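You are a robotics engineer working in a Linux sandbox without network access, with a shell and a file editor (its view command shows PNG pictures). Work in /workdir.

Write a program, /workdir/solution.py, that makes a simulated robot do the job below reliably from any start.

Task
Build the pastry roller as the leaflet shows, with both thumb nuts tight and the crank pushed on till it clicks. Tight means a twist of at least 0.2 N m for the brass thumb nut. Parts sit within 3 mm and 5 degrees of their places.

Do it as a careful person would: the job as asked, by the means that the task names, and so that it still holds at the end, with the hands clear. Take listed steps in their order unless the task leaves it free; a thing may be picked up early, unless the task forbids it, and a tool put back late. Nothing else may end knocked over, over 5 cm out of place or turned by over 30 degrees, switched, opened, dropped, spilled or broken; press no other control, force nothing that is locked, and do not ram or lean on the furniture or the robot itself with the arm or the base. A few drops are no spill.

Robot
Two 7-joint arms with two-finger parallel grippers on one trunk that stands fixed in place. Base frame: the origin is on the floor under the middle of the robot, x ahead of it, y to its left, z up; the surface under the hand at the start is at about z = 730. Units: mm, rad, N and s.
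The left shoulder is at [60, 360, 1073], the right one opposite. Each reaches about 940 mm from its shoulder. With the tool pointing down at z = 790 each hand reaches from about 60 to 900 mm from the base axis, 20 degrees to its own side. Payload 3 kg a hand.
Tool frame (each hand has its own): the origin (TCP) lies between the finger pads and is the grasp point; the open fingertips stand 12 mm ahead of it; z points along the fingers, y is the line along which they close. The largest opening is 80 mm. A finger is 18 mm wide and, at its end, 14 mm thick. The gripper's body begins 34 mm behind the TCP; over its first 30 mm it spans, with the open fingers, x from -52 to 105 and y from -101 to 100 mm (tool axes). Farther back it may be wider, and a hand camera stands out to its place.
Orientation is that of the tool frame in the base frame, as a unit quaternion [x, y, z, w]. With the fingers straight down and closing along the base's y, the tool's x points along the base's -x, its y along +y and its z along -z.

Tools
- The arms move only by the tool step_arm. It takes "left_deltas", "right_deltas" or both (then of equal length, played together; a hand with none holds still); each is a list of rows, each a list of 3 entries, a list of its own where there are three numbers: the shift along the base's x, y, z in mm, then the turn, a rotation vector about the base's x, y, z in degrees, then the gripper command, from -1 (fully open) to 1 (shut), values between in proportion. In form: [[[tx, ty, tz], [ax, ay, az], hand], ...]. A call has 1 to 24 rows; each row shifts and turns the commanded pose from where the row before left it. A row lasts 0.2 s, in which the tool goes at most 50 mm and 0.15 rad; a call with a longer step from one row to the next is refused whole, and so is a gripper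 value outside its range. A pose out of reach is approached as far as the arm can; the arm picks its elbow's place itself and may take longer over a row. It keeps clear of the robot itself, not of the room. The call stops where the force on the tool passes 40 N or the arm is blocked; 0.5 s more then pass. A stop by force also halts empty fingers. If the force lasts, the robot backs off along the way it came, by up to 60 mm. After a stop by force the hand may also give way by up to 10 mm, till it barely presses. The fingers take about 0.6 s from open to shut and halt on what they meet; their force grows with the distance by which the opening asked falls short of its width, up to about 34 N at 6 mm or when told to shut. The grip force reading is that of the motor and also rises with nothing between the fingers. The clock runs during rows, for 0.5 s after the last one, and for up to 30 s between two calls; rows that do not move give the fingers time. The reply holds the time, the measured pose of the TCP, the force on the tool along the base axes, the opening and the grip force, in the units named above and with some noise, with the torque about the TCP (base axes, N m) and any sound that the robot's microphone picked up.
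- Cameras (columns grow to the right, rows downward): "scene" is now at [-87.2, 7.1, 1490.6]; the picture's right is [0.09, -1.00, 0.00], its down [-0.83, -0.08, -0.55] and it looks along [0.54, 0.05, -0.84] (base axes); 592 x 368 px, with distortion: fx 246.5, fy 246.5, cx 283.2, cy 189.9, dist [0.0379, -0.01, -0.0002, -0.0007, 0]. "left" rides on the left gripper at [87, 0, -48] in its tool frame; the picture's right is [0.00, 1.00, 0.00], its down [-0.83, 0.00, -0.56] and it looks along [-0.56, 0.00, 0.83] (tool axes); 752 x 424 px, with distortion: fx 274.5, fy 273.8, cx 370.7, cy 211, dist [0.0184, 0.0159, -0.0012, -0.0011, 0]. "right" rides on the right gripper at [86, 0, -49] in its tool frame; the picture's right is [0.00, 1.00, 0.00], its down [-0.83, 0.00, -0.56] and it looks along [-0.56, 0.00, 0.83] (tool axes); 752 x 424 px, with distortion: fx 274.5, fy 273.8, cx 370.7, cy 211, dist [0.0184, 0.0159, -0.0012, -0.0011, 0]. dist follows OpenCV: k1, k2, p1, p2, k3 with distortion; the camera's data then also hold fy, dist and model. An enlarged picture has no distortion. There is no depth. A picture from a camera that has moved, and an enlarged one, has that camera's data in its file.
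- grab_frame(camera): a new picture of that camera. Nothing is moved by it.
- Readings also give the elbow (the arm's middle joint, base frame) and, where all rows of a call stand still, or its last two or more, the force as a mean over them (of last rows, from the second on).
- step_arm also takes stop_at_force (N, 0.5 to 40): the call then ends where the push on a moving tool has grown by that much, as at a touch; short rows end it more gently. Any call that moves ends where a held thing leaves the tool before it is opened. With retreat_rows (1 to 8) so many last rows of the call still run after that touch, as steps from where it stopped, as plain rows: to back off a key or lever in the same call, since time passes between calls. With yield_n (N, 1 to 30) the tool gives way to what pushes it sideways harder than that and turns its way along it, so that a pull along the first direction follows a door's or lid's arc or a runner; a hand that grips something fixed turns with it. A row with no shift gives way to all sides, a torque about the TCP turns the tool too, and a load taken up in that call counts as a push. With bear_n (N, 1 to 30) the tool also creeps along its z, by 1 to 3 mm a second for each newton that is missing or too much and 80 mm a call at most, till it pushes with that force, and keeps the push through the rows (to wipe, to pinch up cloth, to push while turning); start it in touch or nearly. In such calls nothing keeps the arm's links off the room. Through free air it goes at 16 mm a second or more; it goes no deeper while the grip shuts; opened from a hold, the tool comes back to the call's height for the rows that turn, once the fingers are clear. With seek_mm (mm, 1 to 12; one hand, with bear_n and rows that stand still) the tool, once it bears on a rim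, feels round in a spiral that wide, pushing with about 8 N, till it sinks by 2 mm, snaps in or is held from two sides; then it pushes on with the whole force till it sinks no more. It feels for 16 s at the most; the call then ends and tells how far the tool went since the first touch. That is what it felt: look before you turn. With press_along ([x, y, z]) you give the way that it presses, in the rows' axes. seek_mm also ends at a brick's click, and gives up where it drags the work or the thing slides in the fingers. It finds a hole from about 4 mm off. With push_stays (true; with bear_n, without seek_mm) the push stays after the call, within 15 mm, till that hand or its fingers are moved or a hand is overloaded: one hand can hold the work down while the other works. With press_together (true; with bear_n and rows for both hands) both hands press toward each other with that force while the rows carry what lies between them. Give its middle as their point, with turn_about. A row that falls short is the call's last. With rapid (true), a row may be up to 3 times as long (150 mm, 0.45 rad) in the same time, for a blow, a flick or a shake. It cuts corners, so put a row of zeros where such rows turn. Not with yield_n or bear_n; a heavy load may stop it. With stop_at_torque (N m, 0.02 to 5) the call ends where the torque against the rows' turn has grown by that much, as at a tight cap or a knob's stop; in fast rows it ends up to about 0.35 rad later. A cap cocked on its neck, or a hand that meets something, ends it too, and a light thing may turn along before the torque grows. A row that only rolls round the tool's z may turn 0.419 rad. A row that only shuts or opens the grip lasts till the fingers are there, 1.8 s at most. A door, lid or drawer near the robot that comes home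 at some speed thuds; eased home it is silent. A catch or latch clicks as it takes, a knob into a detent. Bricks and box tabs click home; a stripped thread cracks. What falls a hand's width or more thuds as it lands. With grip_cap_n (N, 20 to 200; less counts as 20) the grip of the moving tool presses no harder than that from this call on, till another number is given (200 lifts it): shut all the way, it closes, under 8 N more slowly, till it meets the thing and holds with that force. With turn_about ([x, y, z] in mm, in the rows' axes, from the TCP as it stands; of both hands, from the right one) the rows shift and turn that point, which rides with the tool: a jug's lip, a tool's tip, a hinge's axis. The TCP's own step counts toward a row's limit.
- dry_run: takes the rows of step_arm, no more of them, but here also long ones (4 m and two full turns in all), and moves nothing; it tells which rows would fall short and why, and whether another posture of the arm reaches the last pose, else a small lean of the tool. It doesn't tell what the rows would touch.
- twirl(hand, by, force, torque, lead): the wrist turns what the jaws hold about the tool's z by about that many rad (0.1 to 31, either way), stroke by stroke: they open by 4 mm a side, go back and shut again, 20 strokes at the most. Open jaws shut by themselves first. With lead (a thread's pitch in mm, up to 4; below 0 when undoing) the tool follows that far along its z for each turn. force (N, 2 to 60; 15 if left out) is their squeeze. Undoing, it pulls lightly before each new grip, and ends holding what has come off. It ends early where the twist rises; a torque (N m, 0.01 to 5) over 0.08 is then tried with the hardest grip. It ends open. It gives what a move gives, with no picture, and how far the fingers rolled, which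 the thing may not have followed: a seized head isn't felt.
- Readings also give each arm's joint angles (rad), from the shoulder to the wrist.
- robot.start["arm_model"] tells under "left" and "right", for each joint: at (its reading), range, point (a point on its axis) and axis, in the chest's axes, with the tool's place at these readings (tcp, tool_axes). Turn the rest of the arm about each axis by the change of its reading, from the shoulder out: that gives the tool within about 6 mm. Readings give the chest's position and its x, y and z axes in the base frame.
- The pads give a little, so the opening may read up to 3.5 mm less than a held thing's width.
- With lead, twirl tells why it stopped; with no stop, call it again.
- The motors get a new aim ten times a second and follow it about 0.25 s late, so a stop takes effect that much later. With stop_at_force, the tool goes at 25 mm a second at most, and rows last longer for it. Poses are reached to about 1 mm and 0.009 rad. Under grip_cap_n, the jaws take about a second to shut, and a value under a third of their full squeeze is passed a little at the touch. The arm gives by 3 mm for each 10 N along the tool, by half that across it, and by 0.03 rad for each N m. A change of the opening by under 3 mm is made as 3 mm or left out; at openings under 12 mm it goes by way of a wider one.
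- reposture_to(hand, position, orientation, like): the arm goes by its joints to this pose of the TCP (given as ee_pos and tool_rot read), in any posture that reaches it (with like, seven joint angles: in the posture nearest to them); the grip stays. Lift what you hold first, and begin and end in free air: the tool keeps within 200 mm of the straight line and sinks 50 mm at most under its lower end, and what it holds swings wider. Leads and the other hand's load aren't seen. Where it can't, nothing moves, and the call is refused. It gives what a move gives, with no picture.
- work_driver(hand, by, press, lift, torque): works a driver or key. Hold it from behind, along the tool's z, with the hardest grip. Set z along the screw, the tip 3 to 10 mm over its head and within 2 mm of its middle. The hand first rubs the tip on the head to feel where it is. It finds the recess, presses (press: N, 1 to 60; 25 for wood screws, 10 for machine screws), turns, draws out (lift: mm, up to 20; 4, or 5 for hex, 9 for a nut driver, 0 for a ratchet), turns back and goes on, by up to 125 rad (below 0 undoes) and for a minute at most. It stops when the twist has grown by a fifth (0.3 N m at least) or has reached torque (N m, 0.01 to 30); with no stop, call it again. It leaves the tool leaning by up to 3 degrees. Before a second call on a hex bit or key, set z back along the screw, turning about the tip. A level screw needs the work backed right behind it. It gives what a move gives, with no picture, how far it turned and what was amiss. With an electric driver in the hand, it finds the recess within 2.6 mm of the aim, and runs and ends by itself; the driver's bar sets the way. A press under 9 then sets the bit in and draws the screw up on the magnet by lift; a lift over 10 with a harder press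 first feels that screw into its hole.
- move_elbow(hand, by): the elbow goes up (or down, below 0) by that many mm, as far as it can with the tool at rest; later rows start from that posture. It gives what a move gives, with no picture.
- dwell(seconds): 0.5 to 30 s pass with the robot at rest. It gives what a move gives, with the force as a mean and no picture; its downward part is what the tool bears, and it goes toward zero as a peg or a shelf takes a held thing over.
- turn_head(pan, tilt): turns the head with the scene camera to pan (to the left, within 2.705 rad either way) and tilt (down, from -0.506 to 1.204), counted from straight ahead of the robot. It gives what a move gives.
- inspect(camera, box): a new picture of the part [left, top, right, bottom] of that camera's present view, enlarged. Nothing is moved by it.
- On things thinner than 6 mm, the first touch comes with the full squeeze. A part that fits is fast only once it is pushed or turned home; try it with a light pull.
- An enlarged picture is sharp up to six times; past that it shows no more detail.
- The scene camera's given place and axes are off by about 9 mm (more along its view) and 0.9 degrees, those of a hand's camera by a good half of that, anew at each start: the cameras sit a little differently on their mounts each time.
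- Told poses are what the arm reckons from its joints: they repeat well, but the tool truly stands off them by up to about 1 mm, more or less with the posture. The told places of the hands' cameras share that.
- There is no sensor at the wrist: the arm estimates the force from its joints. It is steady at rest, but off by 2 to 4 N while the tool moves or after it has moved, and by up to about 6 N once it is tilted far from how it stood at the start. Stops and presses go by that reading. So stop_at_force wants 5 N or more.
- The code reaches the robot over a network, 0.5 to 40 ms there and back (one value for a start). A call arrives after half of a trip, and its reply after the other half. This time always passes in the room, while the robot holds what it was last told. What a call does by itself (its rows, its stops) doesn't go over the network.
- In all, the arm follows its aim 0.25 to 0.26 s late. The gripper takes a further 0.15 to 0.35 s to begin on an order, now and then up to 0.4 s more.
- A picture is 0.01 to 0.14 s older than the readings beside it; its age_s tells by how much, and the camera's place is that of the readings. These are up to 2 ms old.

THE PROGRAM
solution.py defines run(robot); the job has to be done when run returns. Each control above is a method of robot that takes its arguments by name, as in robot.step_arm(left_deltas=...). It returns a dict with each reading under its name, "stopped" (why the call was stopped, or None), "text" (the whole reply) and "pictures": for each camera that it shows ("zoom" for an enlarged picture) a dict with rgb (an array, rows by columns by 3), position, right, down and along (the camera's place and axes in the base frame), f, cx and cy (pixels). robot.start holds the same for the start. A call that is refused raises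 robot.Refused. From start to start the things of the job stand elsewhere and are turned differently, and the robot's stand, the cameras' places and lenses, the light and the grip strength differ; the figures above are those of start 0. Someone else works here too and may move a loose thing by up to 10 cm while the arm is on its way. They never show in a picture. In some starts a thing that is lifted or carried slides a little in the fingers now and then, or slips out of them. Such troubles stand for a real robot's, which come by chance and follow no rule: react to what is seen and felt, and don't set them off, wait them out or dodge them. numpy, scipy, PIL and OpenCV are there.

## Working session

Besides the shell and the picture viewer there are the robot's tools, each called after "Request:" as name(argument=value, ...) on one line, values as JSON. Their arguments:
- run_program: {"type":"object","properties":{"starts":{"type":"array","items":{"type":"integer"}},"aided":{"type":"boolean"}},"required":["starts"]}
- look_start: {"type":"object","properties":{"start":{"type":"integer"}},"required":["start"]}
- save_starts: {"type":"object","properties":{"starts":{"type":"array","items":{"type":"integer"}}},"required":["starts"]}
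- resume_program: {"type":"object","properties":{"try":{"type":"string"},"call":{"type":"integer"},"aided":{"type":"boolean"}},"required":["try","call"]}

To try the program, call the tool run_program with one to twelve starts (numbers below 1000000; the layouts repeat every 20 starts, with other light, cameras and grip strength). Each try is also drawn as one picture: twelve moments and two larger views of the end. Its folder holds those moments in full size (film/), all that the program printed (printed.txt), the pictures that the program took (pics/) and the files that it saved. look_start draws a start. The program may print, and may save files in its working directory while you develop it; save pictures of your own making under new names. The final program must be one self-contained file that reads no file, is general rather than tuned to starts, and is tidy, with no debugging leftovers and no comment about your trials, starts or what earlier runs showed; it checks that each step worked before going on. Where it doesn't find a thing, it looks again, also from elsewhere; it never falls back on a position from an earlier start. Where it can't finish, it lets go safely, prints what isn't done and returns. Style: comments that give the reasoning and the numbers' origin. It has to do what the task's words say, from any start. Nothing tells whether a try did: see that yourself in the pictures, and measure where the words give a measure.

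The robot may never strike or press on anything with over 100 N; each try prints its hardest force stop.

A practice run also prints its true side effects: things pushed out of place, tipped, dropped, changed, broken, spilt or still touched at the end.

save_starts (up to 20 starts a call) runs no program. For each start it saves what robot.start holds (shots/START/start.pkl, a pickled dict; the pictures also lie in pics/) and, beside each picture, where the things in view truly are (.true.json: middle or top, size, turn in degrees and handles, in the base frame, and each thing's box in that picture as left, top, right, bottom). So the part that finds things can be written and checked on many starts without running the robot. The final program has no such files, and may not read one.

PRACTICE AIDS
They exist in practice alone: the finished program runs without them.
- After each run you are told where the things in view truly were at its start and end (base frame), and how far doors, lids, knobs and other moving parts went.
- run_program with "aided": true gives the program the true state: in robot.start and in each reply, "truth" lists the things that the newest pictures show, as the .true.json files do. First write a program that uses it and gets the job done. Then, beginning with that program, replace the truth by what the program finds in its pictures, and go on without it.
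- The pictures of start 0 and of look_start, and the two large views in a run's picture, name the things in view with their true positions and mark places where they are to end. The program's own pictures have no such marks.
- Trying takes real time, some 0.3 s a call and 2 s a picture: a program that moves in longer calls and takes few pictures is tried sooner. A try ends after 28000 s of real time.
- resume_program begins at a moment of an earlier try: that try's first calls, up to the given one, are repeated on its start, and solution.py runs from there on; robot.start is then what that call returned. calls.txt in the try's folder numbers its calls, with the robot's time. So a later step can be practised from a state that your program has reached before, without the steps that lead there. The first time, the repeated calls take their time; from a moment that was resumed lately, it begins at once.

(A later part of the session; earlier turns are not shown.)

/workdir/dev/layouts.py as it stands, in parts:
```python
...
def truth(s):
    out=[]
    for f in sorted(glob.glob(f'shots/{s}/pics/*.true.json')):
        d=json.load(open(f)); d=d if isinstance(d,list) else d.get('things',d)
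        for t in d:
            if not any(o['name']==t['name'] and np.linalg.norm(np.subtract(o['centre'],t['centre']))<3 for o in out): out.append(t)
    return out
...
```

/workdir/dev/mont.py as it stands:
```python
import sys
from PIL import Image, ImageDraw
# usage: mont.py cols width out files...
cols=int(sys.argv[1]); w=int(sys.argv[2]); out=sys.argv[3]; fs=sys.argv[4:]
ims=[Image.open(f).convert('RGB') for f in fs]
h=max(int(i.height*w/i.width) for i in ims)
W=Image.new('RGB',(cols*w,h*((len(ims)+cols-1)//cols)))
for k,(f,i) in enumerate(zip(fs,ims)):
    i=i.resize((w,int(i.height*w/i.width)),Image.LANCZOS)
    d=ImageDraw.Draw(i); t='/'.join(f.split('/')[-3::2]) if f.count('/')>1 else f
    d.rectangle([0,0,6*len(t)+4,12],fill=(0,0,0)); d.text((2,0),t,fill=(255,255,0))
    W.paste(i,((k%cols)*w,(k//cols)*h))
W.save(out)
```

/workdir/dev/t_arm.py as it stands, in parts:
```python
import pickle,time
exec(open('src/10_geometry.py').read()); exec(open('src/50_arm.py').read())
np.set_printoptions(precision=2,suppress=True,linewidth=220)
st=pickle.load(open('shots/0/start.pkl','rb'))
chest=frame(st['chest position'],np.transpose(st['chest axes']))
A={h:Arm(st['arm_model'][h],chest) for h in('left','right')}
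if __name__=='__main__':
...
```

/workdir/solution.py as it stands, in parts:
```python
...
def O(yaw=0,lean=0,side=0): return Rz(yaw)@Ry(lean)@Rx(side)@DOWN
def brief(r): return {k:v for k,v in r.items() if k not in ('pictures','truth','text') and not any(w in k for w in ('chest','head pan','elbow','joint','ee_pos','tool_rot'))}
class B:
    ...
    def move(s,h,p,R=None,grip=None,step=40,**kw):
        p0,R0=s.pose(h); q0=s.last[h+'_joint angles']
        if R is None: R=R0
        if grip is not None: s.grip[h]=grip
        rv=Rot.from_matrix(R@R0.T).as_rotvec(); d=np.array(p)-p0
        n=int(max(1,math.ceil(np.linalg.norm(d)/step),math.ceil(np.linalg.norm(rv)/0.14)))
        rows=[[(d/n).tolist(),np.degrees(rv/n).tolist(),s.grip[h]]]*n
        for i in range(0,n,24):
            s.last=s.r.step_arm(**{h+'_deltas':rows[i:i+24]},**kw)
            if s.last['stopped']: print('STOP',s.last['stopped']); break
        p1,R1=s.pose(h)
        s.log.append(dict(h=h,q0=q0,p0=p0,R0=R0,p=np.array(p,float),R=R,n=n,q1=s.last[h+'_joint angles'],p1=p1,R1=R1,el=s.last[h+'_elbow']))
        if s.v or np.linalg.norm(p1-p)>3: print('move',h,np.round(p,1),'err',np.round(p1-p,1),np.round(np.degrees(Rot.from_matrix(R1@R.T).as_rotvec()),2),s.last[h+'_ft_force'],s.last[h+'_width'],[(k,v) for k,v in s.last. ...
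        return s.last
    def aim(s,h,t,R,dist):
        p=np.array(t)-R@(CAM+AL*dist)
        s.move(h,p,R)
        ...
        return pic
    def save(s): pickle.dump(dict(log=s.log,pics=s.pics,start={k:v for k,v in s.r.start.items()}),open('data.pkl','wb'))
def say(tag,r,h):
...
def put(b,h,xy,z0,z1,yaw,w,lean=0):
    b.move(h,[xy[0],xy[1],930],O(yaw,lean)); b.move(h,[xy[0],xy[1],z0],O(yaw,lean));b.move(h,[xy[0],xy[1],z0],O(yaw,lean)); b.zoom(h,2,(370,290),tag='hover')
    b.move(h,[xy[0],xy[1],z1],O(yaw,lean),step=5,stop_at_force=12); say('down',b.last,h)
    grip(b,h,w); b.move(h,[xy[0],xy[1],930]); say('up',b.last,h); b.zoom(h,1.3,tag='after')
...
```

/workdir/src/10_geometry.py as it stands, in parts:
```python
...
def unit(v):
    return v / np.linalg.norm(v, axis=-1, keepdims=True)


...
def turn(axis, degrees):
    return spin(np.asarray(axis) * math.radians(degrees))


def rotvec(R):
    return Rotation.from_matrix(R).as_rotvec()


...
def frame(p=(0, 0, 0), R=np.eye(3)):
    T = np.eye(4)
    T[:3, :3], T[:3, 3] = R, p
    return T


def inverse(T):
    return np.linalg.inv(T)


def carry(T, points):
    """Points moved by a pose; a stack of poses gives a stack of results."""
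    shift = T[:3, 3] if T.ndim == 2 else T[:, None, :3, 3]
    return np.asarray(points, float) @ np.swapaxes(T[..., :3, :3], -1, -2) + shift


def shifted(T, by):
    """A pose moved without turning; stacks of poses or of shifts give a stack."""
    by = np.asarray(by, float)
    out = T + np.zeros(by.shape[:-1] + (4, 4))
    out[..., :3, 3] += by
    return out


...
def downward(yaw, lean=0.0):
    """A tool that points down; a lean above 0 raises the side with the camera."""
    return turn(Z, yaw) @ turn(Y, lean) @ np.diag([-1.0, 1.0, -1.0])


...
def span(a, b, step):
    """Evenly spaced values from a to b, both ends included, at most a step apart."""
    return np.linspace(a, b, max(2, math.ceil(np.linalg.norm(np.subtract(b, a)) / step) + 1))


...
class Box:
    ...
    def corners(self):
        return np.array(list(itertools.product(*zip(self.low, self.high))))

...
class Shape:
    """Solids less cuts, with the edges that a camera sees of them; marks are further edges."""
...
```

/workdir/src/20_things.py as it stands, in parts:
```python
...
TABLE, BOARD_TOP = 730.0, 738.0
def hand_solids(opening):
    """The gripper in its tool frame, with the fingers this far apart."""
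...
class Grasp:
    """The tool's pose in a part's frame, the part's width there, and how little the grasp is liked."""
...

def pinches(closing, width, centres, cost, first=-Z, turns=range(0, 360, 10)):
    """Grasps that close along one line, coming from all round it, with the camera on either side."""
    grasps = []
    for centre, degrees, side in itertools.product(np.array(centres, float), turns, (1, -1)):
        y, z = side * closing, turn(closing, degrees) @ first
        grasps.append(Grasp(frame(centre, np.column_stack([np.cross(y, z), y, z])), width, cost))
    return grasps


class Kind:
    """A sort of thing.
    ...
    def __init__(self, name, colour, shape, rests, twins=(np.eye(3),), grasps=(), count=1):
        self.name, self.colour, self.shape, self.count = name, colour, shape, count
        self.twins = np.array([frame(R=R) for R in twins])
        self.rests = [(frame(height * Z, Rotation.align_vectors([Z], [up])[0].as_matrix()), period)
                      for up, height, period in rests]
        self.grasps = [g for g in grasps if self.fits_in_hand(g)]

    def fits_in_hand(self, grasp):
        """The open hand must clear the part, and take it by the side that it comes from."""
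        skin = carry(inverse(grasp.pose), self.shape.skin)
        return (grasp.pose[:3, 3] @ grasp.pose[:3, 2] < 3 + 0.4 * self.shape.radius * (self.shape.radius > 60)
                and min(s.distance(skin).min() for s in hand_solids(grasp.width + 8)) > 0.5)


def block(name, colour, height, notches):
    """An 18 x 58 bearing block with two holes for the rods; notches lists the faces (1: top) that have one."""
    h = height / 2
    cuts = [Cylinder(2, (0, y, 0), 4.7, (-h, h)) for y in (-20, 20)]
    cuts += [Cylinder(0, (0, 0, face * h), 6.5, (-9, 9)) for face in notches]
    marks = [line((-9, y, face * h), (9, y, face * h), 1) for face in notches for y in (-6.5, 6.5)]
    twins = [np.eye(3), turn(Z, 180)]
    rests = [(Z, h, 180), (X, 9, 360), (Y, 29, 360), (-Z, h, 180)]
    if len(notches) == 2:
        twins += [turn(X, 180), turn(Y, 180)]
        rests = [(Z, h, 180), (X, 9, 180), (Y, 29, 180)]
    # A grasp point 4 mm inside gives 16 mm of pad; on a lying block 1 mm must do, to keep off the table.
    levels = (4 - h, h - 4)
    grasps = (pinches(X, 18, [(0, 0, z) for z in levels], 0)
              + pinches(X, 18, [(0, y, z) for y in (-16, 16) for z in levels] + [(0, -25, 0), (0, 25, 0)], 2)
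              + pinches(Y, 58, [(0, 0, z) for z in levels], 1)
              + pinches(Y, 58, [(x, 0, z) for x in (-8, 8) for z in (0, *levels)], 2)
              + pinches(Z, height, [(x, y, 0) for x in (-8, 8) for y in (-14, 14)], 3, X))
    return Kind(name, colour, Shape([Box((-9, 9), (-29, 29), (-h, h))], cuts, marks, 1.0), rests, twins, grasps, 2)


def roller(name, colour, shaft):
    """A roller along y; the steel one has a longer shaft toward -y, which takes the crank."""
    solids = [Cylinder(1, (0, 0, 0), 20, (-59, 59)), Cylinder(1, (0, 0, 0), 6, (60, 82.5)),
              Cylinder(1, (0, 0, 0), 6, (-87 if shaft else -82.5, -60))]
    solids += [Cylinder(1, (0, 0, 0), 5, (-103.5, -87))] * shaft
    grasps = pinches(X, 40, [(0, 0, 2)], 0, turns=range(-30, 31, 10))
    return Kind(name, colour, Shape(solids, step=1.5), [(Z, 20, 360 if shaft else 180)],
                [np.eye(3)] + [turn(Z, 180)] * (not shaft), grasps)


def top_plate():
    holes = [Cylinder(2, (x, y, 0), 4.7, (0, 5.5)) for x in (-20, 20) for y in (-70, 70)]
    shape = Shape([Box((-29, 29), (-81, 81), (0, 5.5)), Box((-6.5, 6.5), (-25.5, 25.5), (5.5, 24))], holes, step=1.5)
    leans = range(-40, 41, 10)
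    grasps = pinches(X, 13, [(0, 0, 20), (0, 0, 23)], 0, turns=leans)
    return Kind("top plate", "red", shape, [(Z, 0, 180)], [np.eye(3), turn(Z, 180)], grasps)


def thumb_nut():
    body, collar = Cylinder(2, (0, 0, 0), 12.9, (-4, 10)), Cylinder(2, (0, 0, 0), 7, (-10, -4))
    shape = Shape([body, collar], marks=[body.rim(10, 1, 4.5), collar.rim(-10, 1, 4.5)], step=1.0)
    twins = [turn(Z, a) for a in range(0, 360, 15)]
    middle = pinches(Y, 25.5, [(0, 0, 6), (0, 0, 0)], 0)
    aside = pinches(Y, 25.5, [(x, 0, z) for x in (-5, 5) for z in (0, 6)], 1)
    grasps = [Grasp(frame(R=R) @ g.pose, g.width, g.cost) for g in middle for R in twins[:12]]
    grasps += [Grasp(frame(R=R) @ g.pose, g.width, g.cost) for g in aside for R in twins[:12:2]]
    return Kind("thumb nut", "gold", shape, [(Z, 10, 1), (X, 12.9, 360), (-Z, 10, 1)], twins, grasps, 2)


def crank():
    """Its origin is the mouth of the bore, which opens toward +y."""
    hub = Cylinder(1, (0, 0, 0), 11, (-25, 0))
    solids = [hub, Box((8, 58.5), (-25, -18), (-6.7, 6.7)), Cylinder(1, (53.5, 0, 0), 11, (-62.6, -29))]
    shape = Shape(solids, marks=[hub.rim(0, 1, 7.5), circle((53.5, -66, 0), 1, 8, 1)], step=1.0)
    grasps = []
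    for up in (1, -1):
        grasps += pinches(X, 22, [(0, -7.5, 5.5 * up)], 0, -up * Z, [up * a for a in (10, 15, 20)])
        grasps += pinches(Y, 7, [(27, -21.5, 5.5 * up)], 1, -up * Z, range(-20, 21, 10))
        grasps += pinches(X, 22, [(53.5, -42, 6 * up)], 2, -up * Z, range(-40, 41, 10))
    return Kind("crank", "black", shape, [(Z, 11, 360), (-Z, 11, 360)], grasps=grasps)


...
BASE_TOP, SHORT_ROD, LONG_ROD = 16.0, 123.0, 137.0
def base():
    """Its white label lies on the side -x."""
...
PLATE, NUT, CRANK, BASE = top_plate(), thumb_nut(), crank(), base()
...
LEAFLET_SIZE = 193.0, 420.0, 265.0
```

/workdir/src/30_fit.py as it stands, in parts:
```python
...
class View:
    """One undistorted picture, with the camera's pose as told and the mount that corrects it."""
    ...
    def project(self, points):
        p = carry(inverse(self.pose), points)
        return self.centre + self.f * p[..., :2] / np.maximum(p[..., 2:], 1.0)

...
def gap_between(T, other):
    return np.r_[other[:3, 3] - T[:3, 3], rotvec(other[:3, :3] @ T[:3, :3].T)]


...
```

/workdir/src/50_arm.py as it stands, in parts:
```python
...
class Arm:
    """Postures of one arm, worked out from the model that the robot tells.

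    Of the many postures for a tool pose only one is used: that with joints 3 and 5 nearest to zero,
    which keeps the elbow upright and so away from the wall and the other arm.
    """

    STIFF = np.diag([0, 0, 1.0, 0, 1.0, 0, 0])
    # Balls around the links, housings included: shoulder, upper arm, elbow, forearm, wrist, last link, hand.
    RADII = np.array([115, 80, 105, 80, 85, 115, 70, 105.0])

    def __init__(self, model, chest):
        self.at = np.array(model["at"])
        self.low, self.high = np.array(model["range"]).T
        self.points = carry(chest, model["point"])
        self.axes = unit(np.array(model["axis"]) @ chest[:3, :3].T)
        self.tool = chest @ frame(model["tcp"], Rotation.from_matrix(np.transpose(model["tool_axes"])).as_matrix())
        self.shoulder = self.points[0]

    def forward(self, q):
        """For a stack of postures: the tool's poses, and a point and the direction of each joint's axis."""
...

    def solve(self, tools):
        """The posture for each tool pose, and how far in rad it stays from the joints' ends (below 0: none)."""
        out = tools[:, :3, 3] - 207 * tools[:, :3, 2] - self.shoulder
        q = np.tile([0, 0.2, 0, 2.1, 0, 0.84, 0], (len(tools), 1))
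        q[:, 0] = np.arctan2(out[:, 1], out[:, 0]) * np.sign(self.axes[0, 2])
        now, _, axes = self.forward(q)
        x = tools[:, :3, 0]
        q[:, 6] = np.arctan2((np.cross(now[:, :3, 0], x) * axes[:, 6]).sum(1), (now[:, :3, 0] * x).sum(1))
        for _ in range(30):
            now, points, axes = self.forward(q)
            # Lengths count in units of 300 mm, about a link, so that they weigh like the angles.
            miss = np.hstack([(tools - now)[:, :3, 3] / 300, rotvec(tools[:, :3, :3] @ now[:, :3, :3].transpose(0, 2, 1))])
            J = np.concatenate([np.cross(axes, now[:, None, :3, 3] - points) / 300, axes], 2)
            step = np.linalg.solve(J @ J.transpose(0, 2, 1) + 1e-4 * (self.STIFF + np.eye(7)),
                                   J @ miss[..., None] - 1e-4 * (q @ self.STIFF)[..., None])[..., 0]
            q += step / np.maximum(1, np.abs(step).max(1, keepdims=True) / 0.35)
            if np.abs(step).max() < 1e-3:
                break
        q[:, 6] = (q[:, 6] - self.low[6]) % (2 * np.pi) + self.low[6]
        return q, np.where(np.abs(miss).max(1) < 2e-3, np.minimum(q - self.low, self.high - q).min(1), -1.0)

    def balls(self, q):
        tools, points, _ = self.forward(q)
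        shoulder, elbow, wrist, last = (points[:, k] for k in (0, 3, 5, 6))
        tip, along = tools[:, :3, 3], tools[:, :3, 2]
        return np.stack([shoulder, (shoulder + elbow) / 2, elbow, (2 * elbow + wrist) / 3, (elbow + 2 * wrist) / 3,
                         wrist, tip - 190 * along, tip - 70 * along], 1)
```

```bash
cd /workdir; python - <<'E'
s=open('src/20_things.py').read()
s=s.replace('''def pinches(closing, width, centres, cost, first=-Z, turns=range(0, 360, 10)):
    """Grasps that close along one line, coming from all round it, with the camera on either side."""
    grasps = []
    for centre, degrees, side in itertools.product(np.array(centres, float), turns, (1, -1)):
        y, z = side * closing, turn(closing, degrees) @ first
        grasps.append(Grasp(frame(centre, np.column_stack([np.cross(y, z), y, z])), width, cost))
    return grasps
''','''def pinches(closing, width, centres, cost, turns, first=-Z):
    """Grasps that close along one line and come from directions turned about it, the camera on either side."""
    grasps = []
    for centre, degrees, side in itertools.product(np.array(centres, float), turns, (1, -1)):
        y, z = side * closing, turn(closing, degrees) @ first
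        grasps.append(Grasp(frame(centre, np.column_stack([np.cross(y, z), y, z])), width, cost))
    return grasps


def all_round(closing, width, centres, cost, first=-Z):
    """Such grasps from every side, each with its grasp point in the half that the hand comes to first."""
    return [g for g in pinches(closing, width, centres, cost, range(0, 360, 10), first)
            if g.pose[:3, 3] @ g.pose[:3, 2] < 1]
''')
s=s.replace('''        self.grasps = [g for g in grasps if self.fits_in_hand(g)]

    def fits_in_hand(self, grasp):
        """The open hand must clear the part, and take it by the side that it comes from."""
        skin = carry(inverse(grasp.pose), self.shape.skin)
        return (grasp.pose[:3, 3] @ grasp.pose[:3, 2] < 3 + 0.4 * self.shape.radius * (self.shape.radius > 60)
                and min(s.distance(skin).min() for s in hand_solids(grasp.width + 8)) > 0.5)
''','''        self.grasps = [g for g in grasps if self.fits_in_hand(g)]

    def fits_in_hand(self, grasp):
        skin = carry(inverse(grasp.pose), self.shape.skin)
        return min(s.distance(skin).min() for s in hand_solids(grasp.width + 8)) > 0.5
''')
a=s.index('    grasps = (pinches(X, 18'); b=s.index('    return Kind(name, colour, Shape([Box((-9')
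s=s[:a]+s[a:b].replace('pinches','all_round')+s[b:]
s=s.replace('turns=range(-30, 31, 10)','range(-30, 31, 10)').replace('''    leans = range(-40, 41, 10)
    grasps = pinches(X, 13, [(0, 0, 20), (0, 0, 23)], 0, turns=leans)''','''    grasps = pinches(X, 13, [(0, 0, 20), (0, 0, 23)], 0, range(-40, 41, 10))''')
s=s.replace('middle = pinches(','middle = all_round(').replace('aside = pinches(','aside = all_round(')
s=s.replace('0, -up * Z, [up * a for a in (10, 15, 20)])','0, [up * a for a in (10, 15, 20)], -up * Z)').replace('1, -up * Z, range(-20, 21, 10))','1, range(-20, 21, 10), -up * Z)').replace('2, -up * Z, range(-40, 41, 10))','2, range(-40, 41, 10), -up * Z)')
open('src/20_things.py','w').write(s)

s=open('src/50_arm.py').read()
s=s.replace('''    # Balls around the links, housings included: shoulder, upper arm, elbow, forearm, wrist, last link, hand.
    RADII = np.array([115, 80, 105, 80, 85, 115, 70, 105.0])
''','''    # Balls around the links and their housings: foot, column, shoulder, upper arm, elbow, forearm (two),
    # wrist, last link (two) and hand.
    RADII = np.array([90, 70, 115, 80, 105, 80, 85, 115, 65, 85, 105.0])
''')
s=s.replace('''        return np.stack([shoulder, (shoulder + elbow) / 2, elbow, (2 * elbow + wrist) / 3, (elbow + 2 * wrist) / 3,
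                         wrist, tip - 190 * along, tip - 70 * along], 1)
''','''        return np.stack([shoulder - 270 * Z, shoulder - 140 * Z, shoulder, (shoulder + elbow) / 2, elbow,
                         (2 * elbow + wrist) / 3, (elbow + 2 * wrist) / 3, wrist,
                         tip - 245 * along, tip - 155 * along, tip - 70 * along], 1)
''').replace("shoulder, elbow, wrist, last = (points[:, k] for k in (0, 3, 5, 6))","shoulder, elbow, wrist = (points[:, k] for k in (0, 3, 5))")
a=s.index('    def solve('); b=s.index('    def balls(')
s=s[:a]+'''    def solve(self, tools):
        """The posture for each tool pose, and how far in rad it stays from the joints' ends (below 0: none)."""
        out = tools[:, :3, 3] - 207 * tools[:, :3, 2] - self.shoulder       # the wrist is 207 mm behind the TCP
        q = np.tile([0, 0.2, 0, 2.1, 0, 0.84, 0], (len(tools), 1))
        q[:, 0] = np.arctan2(out[:, 1], out[:, 0]) * np.sign(self.axes[0, 2])
        now, _, axes = self.forward(q)
        x = tools[:, :3, 0]
        q[:, 6] = np.arctan2((np.cross(now[:, :3, 0], x) * axes[:, 6]).sum(1), (now[:, :3, 0] * x).sum(1))
        q, reached = self.approach(q, tools, self.STIFF)
        q[:, 6] = (q[:, 6] - self.low[6]) % (2 * np.pi) + self.low[6]
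        return q, self.slack(q, reached)

    def follow(self, q, tools):
        """Where short straight moves take the joints: the robot then turns them as little as it can."""
        q, reached = self.approach(q, tools, np.zeros((7, 7)))
        return q, self.slack(q, reached)

    def slack(self, q, reached):
        return np.where(reached, np.minimum(q - self.low, self.high - q).min(1), -1.0)

    def approach(self, q, tools, stiff):
        for _ in range(30):
            now, points, axes = self.forward(q)
            # Lengths count in units of 300 mm, about a link, so that they weigh like the angles.
            miss = np.hstack([(tools - now)[:, :3, 3] / 300, rotvec(tools[:, :3, :3] @ now[:, :3, :3].transpose(0, 2, 1))])
            J = np.concatenate([np.cross(axes, now[:, None, :3, 3] - points) / 300, axes], 2)
            step = np.linalg.solve(J @ J.transpose(0, 2, 1) + 1e-4 * (stiff + np.eye(7)),
                                   J @ miss[..., None] - 1e-4 * (q @ stiff)[..., None])[..., 0]
            q = q + step / np.maximum(1, np.abs(step).max(1, keepdims=True) / 0.25)
            if np.abs(step).max() < 1e-3:
                break
        return q, np.abs(miss).max(1) < 2e-3

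'''+s[b:]
open('src/50_arm.py','w').write(s)
E
cat > src/45_world.py <<'E'

# ---------------------------------------------------------------- what is known of the bench


class Trouble(Exception):
    """A step didn't work out; it may be tried again."""


class Thing:
    def __init__(self, kind, pose):
        self.kind, self.pose, self.built = kind, pose, False

    @property
    def place(self):
        return self.pose[:3, 3]

    @property
    def solid(self):
        return self.kind.shape, self.pose


class World:
    """The board, the leaflet, the base and every part that lies about or is built in; not those in a hand."""

    def __init__(self):
        self.board = self.leaflet = self.base = None
        self.things = []

    def loose(self, kind=None):
        return [t for t in self.things if not t.built and t is not self.base and kind in (None, t.kind)]

    def solids(self, without=None):
        return [t.solid for t in self.things if t is not without]

    def inside_board(self, points):
        """How far points are inside the board's edge, seen from above."""
        p = np.abs(carry(inverse(self.board), points))
        return np.minimum(170 - p[..., 0], 400 - p[..., 1])

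    def ground(self, points, margin=0.0):
        return np.where(self.inside_board(points) > -margin, BOARD_TOP, TABLE)

    def off_leaflet(self, points):
        """At most the distance to the leaflet, a tent with two equal sides."""
        depth, width, height = LEAFLET_SIZE
        p = carry(inverse(self.leaflet), points)
        slope = (height * (np.abs(p[..., 0] - depth / 2) - depth / 2) + depth / 2 * p[..., 2]) / math.hypot(height, depth / 2)
        return np.maximum(np.maximum(slope, p[..., 2] - height), np.abs(p[..., 1]) - width / 2)

    def off_walls(self, points):
        """The bench, 1150 mm wide with the board in its middle, stands in a corner: a wall right and one behind."""
        p = carry(inverse(self.board), points)
        return np.minimum(p[..., 1] + 575, 475 - p[..., 0])

    def off_room(self, points):
        """Distance to the fixed things; the leaflet and the walls, less well known, count 8 mm nearer."""
        standing = np.minimum(self.off_leaflet(points), self.off_walls(points)) - 8
        return np.minimum(points[..., 2] - self.ground(points, 4), standing)

    def gap(self, tools, opening, without=None, load=None):
        """For each tool pose, the least distance up to 25 mm between the hand and anything but the one thing.

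        load is a shape and its pose in the tool's frame; it counts as part of the hand.
        """
        solids = hand_solids(opening)
        probes = np.vstack([s.corners() for s in solids] + ([carry(load[1], load[0].skin[::3])] if load else []))
        probes = carry(tools, probes)
        gaps = np.minimum(self.off_room(probes).min(1), 25.0)
        low, high, back = probes.min(1) - 25, probes.max(1) + 25, inverse(tools)
        for shape, T in self.solids(without):
            skin = carry(T, shape.skin)
            for k in np.flatnonzero((gaps > 0) & (low < skin.max(0)).all(1) & (high > skin.min(0)).all(1)):
                near = carry(back[k], skin[((skin > low[k]) & (skin < high[k])).all(1)])
                if len(near):
                    gaps[k] = min(gaps[k], *(s.distance(near).min() for s in solids))
                    if load:
                        gaps[k] = min(gaps[k], load[0].distance(carry(inverse(load[1]), near)).min())
        return gaps
E
cat > src/60_hand.py <<'E'

# ---------------------------------------------------------------- moving and looking


class Hand:
    """One arm with its gripper and camera."""

    SLACK = 0.08        # rad kept from the joints' ends, where the robot would swing its elbow out

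    def __init__(self, robot, name, readings, world):
        self.robot, self.name, self.readings, self.world = robot, name, readings, world
        self.arm = Arm(readings["arm_model"][name], frame(readings["chest position"], np.transpose(readings["chest axes"])))
        self.side = 1 if name == "left" else -1
        self.home = frame((390, 400 * self.side + 20, 1090), downward(0))
        self.aim, self.opening, self.other = self.pose, 80.0, None
        self.held, self.grip = None, None       # the thing in the fingers, and its pose in the tool's frame
        self.mount = np.eye(4)
        self.lens = View(readings["pictures"][name], self.mount)
        self.camera = inverse(self.pose) @ self.lens.told

    @property
    def pose(self):
        return frame(self.read("ee_pos"), Rotation.from_quat(self.read("tool_rot")).as_matrix())

    @property
    def load(self):
        return (self.held.kind.shape, self.grip) if self.held else None

    def read(self, what):
        return np.array(self.readings[f"{self.name}_{what}"])

    def call(self, control, **arguments):
        try:
            reply = getattr(self.robot, control)(**arguments)
        except self.robot.Refused as why:
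            raise Trouble(f"{control} was refused: {why}")
        self.readings.update(reply)
        return reply

    # ---- short straight moves

    def rows(self, target, step):
        shift, turning = np.split(gap_between(self.aim, target), 2)
        n = max(1, math.ceil(np.linalg.norm(shift) / step), math.ceil(np.linalg.norm(turning) / 0.1))
        return [[(shift / n).tolist(), np.degrees(turning / n).tolist(), 1 - self.opening / 40]] * n

    def move(self, target, step=25.0, feel=None):
        """Go straight to a pose. With feel, stop at a touch of that many N and tell whether there was one."""
        rows, options = self.rows(target, step), {"stop_at_force": feel} if feel else {}
        for first in range(0, len(rows), 24):
            reply = self.call("step_arm", **{f"{self.name}_deltas": rows[first:first + 24]}, **options)
            if reply["stopped"]:
                self.aim = self.pose
                if feel and "as much as was asked" in reply["stopped"]:
                    return True
                raise Trouble(reply["stopped"])
        self.aim = target
        if np.linalg.norm(self.pose[:3, 3] - target[:3, 3]) > 10:
            self.aim = self.pose
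            raise Trouble(f"the {self.name} hand didn't get where it was sent")
        return False

    def set_opening(self, width):
        """0 shuts with the full squeeze."""
        self.opening = min(width, 80.0)
        self.move(self.aim)

    # ---- longer ways, joint by joint

    def arm_gap(self, q):
        """For each posture, the room left between the links and the furniture, the roller and the robot itself."""
        balls, radii = self.arm.balls(q), Arm.RADII
        others = self.other.arm.balls(self.other.read("joint angles")[None])
        apart = lambda a, b: np.linalg.norm(a[:, :, None] - b[:, None], axis=3)
        gaps = [(apart(balls[:, 3:], others) - radii[3:, None] - radii).min((1, 2)) - 15,
                (apart(balls[:, 7:], balls[:, :3]) - radii[7:, None] - radii[:3]).min((1, 2)) + 15]
        if self.world.leaflet is not None:
            gaps.append((self.world.off_room(balls[:, 3:-1]) - radii[3:-1]).min(1))
        if self.world.base:
            frame_box = Box((-30, 30), (-105, 85), (0, LONG_ROD))
            gaps.append((frame_box.distance(carry(inverse(self.world.base.pose), balls[:, 3:-1])) - radii[3:-1]).min(1))
        return np.min(gaps, 0)

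    def postures(self, tools):
        """A posture for each tool pose and its cost: infinite without one, higher near the joints' ends."""
        q, slack = self.arm.solve(tools)
        return q, self.posture_cost(q, slack)

    def posture_cost(self, q, slack):
        cost = 0.15 / np.maximum(slack, 0.01) + 0.5 * (q[:, [2, 4]] ** 2).sum(1) + 0.5 * np.maximum(q[:, 1], 0) ** 2
        return np.where((slack > self.SLACK) & (self.arm_gap(q) > 0), cost, np.inf)

    def gap(self, tools):
        return self.world.gap(tools, float(self.read("width")), load=self.load)

    def free_between(self, a, b):
        """Whether the hand keeps 12 mm from everything, or nearly as much as it has at the way's ends."""
        q = span(a, b, 0.03)
        if self.arm_gap(q).min() < min(self.arm_gap(q[:1])[0], 0) - 3:
            return False
        gaps = self.gap(self.arm.forward(q)[0])
        along = np.linalg.norm(q - a, axis=1)
        return bool(np.all(gaps > np.minimum(12, np.minimum(gaps[0] + 40 * along, gaps[-1] + 40 * along[::-1]) - 1)))

    def stairs(self, q):
        """Postures over this one, ever higher and at last drawn toward the home pose."""
        tool = self.arm.forward(q[None])[0][0]
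        outward = unit((tool[:3, 3] - self.arm.shoulder) * [1, 1, 0])
        inward = (self.arm.shoulder + 450 * outward - tool[:3, 3]) * [1, 1, 0]
        steps = [q]
        for rise, drawn in ((30, 0), (60, 0), (100, 0), (140, 0.05), (180, 0.1), (230, 0.3), (290, 0.6)):
            if tool[2, 3] + rise < 1150:
                for share in (drawn, drawn + 0.3):
                    higher, slack = self.arm.follow(steps[-1][None], shifted(tool, [rise * Z + share * inward]))
                    if slack[0] > 0.03 and self.free_between(steps[-1], higher[0]):
                        steps.append(higher[0])
                        break
        return steps

    def way_to(self, goal):
        """The lowest free way: up some stairs, across, perhaps by way of the home pose, and down again."""
        start = self.read("joint angles")
        if self.free_between(start, goal):
            return [goal]
        up, down = self.stairs(start), self.stairs(goal)
        home = self.arm.solve(self.home[None])[0][0]
        for middle in ([], [home]):
            for i, j in sorted(itertools.product(range(len(up)), range(len(down))), key=lambda p: max(p) + sum(p)):
                across = [up[i], *middle, down[j]]
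                if all(self.free_between(a, b) for a, b in zip(across, across[1:])):
                    return self.straightened(up[:i + 1] + middle + down[j::-1])
        raise Trouble(f"the {self.name} arm has no free way")

    def straightened(self, way):
        kept, i = [], 0
        while i < len(way) - 1:
            i = next(j for j in range(len(way) - 1, i, -1) if j == i + 1 or self.free_between(way[i], way[j]))
            kept.append(way[i])
        return kept

    def travel(self, goal):
        """Go to a posture, in stages short enough for the robot to take them as they were checked."""
        for q in self.way_to(goal):
            for stage in span(self.read("joint angles"), q, 2.0)[1:]:
                self.reposture(stage)

    def reposture(self, q):
        tool = self.arm.forward(q[None])[0][0]
        reply = self.call("reposture_to", hand=self.name, position=tool[:3, 3].tolist(), like=q.tolist(),
                          orientation=Rotation.from_matrix(tool[:3, :3]).as_quat().tolist())
        self.aim = self.pose if reply["stopped"] else tool
        if reply["stopped"]:
            raise Trouble(reply["stopped"])

    def park(self):
        if np.linalg.norm(self.pose[:3, 3] - self.home[:3, 3]) > 20:
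            self.travel(self.arm.solve(self.home[None])[0][0])

    # ---- pictures

    def picture(self, points=None):
        """An undistorted picture, enlarged as far as the points allow, up to four times."""
        lens, tool = self.lens, self.pose
        lens.told = tool @ self.camera
        low, high = np.zeros(2), lens.size.astype(float)
        if points is not None:
            uv = np.clip(lens.project(points), 0, lens.size)
            half = lens.size * np.clip(((np.ptp(uv, axis=0) + 16) / lens.size).max(), 0.25, 1) / 2
            middle = np.clip((uv.min(0) + uv.max(0)) / 2, half, lens.size - half)
            low, high = middle - half, middle + half
        box = [*np.maximum(low, 0).tolist(), *np.minimum(high, lens.size).tolist()]
        reply = self.call("inspect", camera=self.name, box=box)
        fingers = Shape(hand_solids(float(self.read("width")))[:7], step=50.0)
        return View(reply["pictures"]["zoom"], self.mount, [(fingers, tool)])

    def vantages(self, point, distances):
        """Free postures from which the camera looks at a point: postures, tool poses and costs."""
        tools = []
        for distance, yaw, lean in itertools.product(distances, range(0, 360, 20), (34, 20, 5, -10)):
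            R = downward(yaw, lean)
            tools.append(frame(point - R @ carry(self.camera, distance * Z), R))
        tools = np.array(tools)
        q, cost = self.postures(tools)
        keep = np.isfinite(cost)
        keep[keep] = self.gap(tools[keep]) > 15
        return q[keep], tools[keep], cost[keep]
E
cat > dev/build.py <<'E'
import glob,sys
def core(upto='99'):
    return ''.join(open(f).read()+'\n' for f in sorted(glob.glob('/workdir/src/*.py')) if f.split('/')[-1][:2]<=upto)
if __name__=='__main__':
    upto=sys.argv[1] if len(sys.argv)>1 else '99'
    s=core(upto)+''.join(open(f).read() for f in sys.argv[2:])
    open('/workdir/solution.py','w').write(s.rstrip()+'\n'); compile(s,'solution.py','exec'); print(len(s.splitlines()),'lines')
E
cat > dev/x_collect.py <<'E'

import pickle,time
def run(robot):
    np.set_printoptions(precision=2,suppress=True,linewidth=200)
    readings=dict(robot.start); world=World()
    L,R=hands=[Hand(robot,n,readings,world) for n in('left','right')]
    L.other,R.other=R,L
    pics=[]; truth={}
    def note():
        for t in readings.get('truth',[]): truth[(t['name'],tuple(np.round(np.array(t['centre'])/8)))]=t
    note()
    def shot(h,tag,pts=None):
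        v=h.picture(pts); note()
        pics.append(dict(hand=h.name,tag=tag,pic={**readings['pictures']['zoom'],'rgb':cv2.imencode('.png',readings['pictures']['zoom']['rgb'])[1]},tool=h.pose,width=float(h.read('width'))))
    for h in hands:
        h.move(shifted(h.aim,[-40,0,1110-h.aim[2,3]]),45)
    for h in hands:
        h.reposture(h.arm.solve(frame((430,230*h.side,1110),downward(0,20))[None])[0][0])
    for h in hands: shot(h,'over')
    T={t['name']:t for t in truth.values()}
    world.board=frame((*T['green prep board']['centre'][:2],738))
    l=T['roller leaflet']; world.leaflet=frame((*l['centre'][:2],730),turn(Z,l['yaw']+90))@frame((-96.5,0,0))
    world.base=Thing(BASE,frame((*T['roller base']['centre'][:2],738))); world.things.append(world.base)
    for h in hands: h.park()
    worst=0
    for h in hands:
        t0=time.time(); c0=readings['clock']
        point=carry(world.base.pose,(0,0,50))
        q,tools,cost=h.vantages(point,(220,340))
        key=np.c_[tools[:,:3,:3].reshape(-1,9),np.linalg.norm(tools[:,:3,3]-point,axis=1)/100]
        chosen=[cost.argmin()]
        while len(chosen)<8:
            d=np.linalg.norm(key[:,None]-key[chosen],axis=2).min(1); chosen.append((d-0.3*cost).argmax())
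        for k in sorted(chosen,key=lambda k:q[k,6]):
            try: h.travel(q[k])
            except Trouble as e: print('T',e,q[k],tools[k,:3,3]); continue
            worst=max(worst,np.abs(h.read('joint angles')-q[k]).max())
            shot(h,'cal',carry(world.base.pose,BASE.shape.skin))
        t1=time.time(); c1=readings['clock']
        ys=(350,150) if h.side>0 else (-50,-250,-420)
        for i,y in enumerate(ys):
            for x in (-95,105)[::1 if i%2 else -1]:
                point=carry(world.board,(x,y,10))
                q,tools,cost=h.vantages(point,(310,))
                along=(tools@h.camera)[:,:3,2]; right=(tools@h.camera)[:,:3,0]
                k=(cost+20*(1+along[:,2])+3*np.abs(right[:,0])+0.3*np.abs(q-h.read('joint angles')).sum(1)).argmin()
                try: h.travel(q[k])
                except Trouble as e: print('T',e,q[k],tools[k,:3,3]); continue
                worst=max(worst,np.abs(h.read('joint angles')-q[k]).max())
                shot(h,'survey',point+np.array([[a*125,b*220,0] for a in(-1,1) for b in(-1,1)]))
        h.park()
        print(h.name,round(t1-t0),round(c1-c0),round(time.time()-t1),round(readings['clock']-c1),'worst',round(worst,3))
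    pickle.dump(dict(pics=pics,truth=list(truth.values())),open('data.pkl','wb'))
E
python dev/build.py 69 dev/x_collect.py
```

```text
863 lines
```

Request:
run_program(starts=[0], aided=true)

```text
start 0: the program ran to its end; ended at 75 s after 65 calls; force stops 0; side effects: none; picture: runs/014_start0/film.png
truly, at the start (base frame, mm): bronze seat block middle [572.0, -419.0, 744.0], turned 104.0 degrees; bronze seat block middle [464.0, -395.0, 744.0], turned 107.0 degrees; white spacer block middle [290.0, 104.0, 759.0], turned 147.0 degrees; white spacer block middle [322.0, 1.0, 759.0], turned -59.0 degrees; black cover block middle [262.0, -101.0, 751.0], turned 158.0 degrees; black cover block middle [534.0, -108.0, 751.0], turned -175.0 degrees; wooden roller middle [511.0, 312.0, 758.0], turned 180.0 degrees; steel drive roller middle [421.0, 301.0, 758.0], turned 180.0 degrees; red top plate middle [303.0, 296.0, 750.0], turned 45.0 degrees; brass thumb nut middle [336.0, -110.0, 748.0], turned 73.0 degrees; brass thumb nut middle [529.0, 6.0, 748.0], turned -50.0 degrees; roller crank middle [321.0, -291.0, 749.0], turned 0.0 degrees; roller base middle [425.0, 57.0, 806.0], turned -90.0 degrees; roller leaflet middle [696.0, -39.0, 863.0], turned -90.0 degrees; green prep board middle [395.0, 37.0, 737.0], turned -90.0 degrees
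truly, at the end (base frame, mm): bronze seat block middle [572.0, -419.0, 744.0], turned 104.0 degrees; bronze seat block middle [464.0, -395.0, 744.0], turned 107.0 degrees; white spacer block middle [290.0, 104.0, 759.0], turned 147.0 degrees; white spacer block middle [322.0, 1.0, 759.0], turned -59.0 degrees; black cover block middle [262.0, -101.0, 751.0], turned 158.0 degrees; black cover block middle [534.0, -108.0, 751.0], turned -175.0 degrees; wooden roller middle [511.0, 312.0, 758.0], turned 180.0 degrees; steel drive roller middle [421.0, 301.0, 758.0], turned 180.0 degrees; red top plate middle [303.0, 296.0, 750.0], turned 45.0 degrees; brass thumb nut middle [336.0, -110.0, 748.0], turned 73.0 degrees; brass thumb nut middle [529.0, 6.0, 748.0], turned -50.0 degrees; roller crank middle [321.0, -291.0, 749.0], turned 0.0 degrees
left 17 20 10 12 worst 0.11
right 18 19 13 16 worst 0.11
```

```bash
cd /workdir; cat runs/014_start0/calls.txt | head -40 | tr '\n' ';'; python dev/mont.py 5 400 /tmp/m.png runs/014_start0/pics/*_zoom.png
```

```text
1 1.2 s step_arm;2 2.1 s step_arm;3 3.6 s reposture_to;4 4.8 s reposture_to;5 4.8 s inspect;6 4.9 s inspect;7 6.6 s reposture_to;8 8.1 s reposture_to;9 10.9 s reposture_to;10 13.6 s reposture_to;11 13.6 s inspect;12 15.7 s reposture_to;13 15.7 s inspect;14 18.6 s reposture_to;15 18.7 s inspect;16 20.6 s reposture_to;17 20.7 s inspect;18 23.3 s reposture_to;19 23.4 s inspect;20 25.0 s reposture_to;21 25.1 s inspect;22 26.9 s reposture_to;23 27.0 s inspect;24 28.5 s reposture_to;25 28.5 s inspect;26 30.3 s reposture_to;27 32.1 s reposture_to;28 32.2 s inspect;29 34.1 s reposture_to;30 34.1 s inspect;31 35.9 s reposture_to;32 36.0 s inspect;33 37.9 s reposture_to;34 37.9 s inspect;35 40.4 s reposture_to;36 43.1 s reposture_to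;37 45.8 s reposture_to;38 45.9 s inspect;39 48.0 s reposture_to;40 48.0 s inspect;
```

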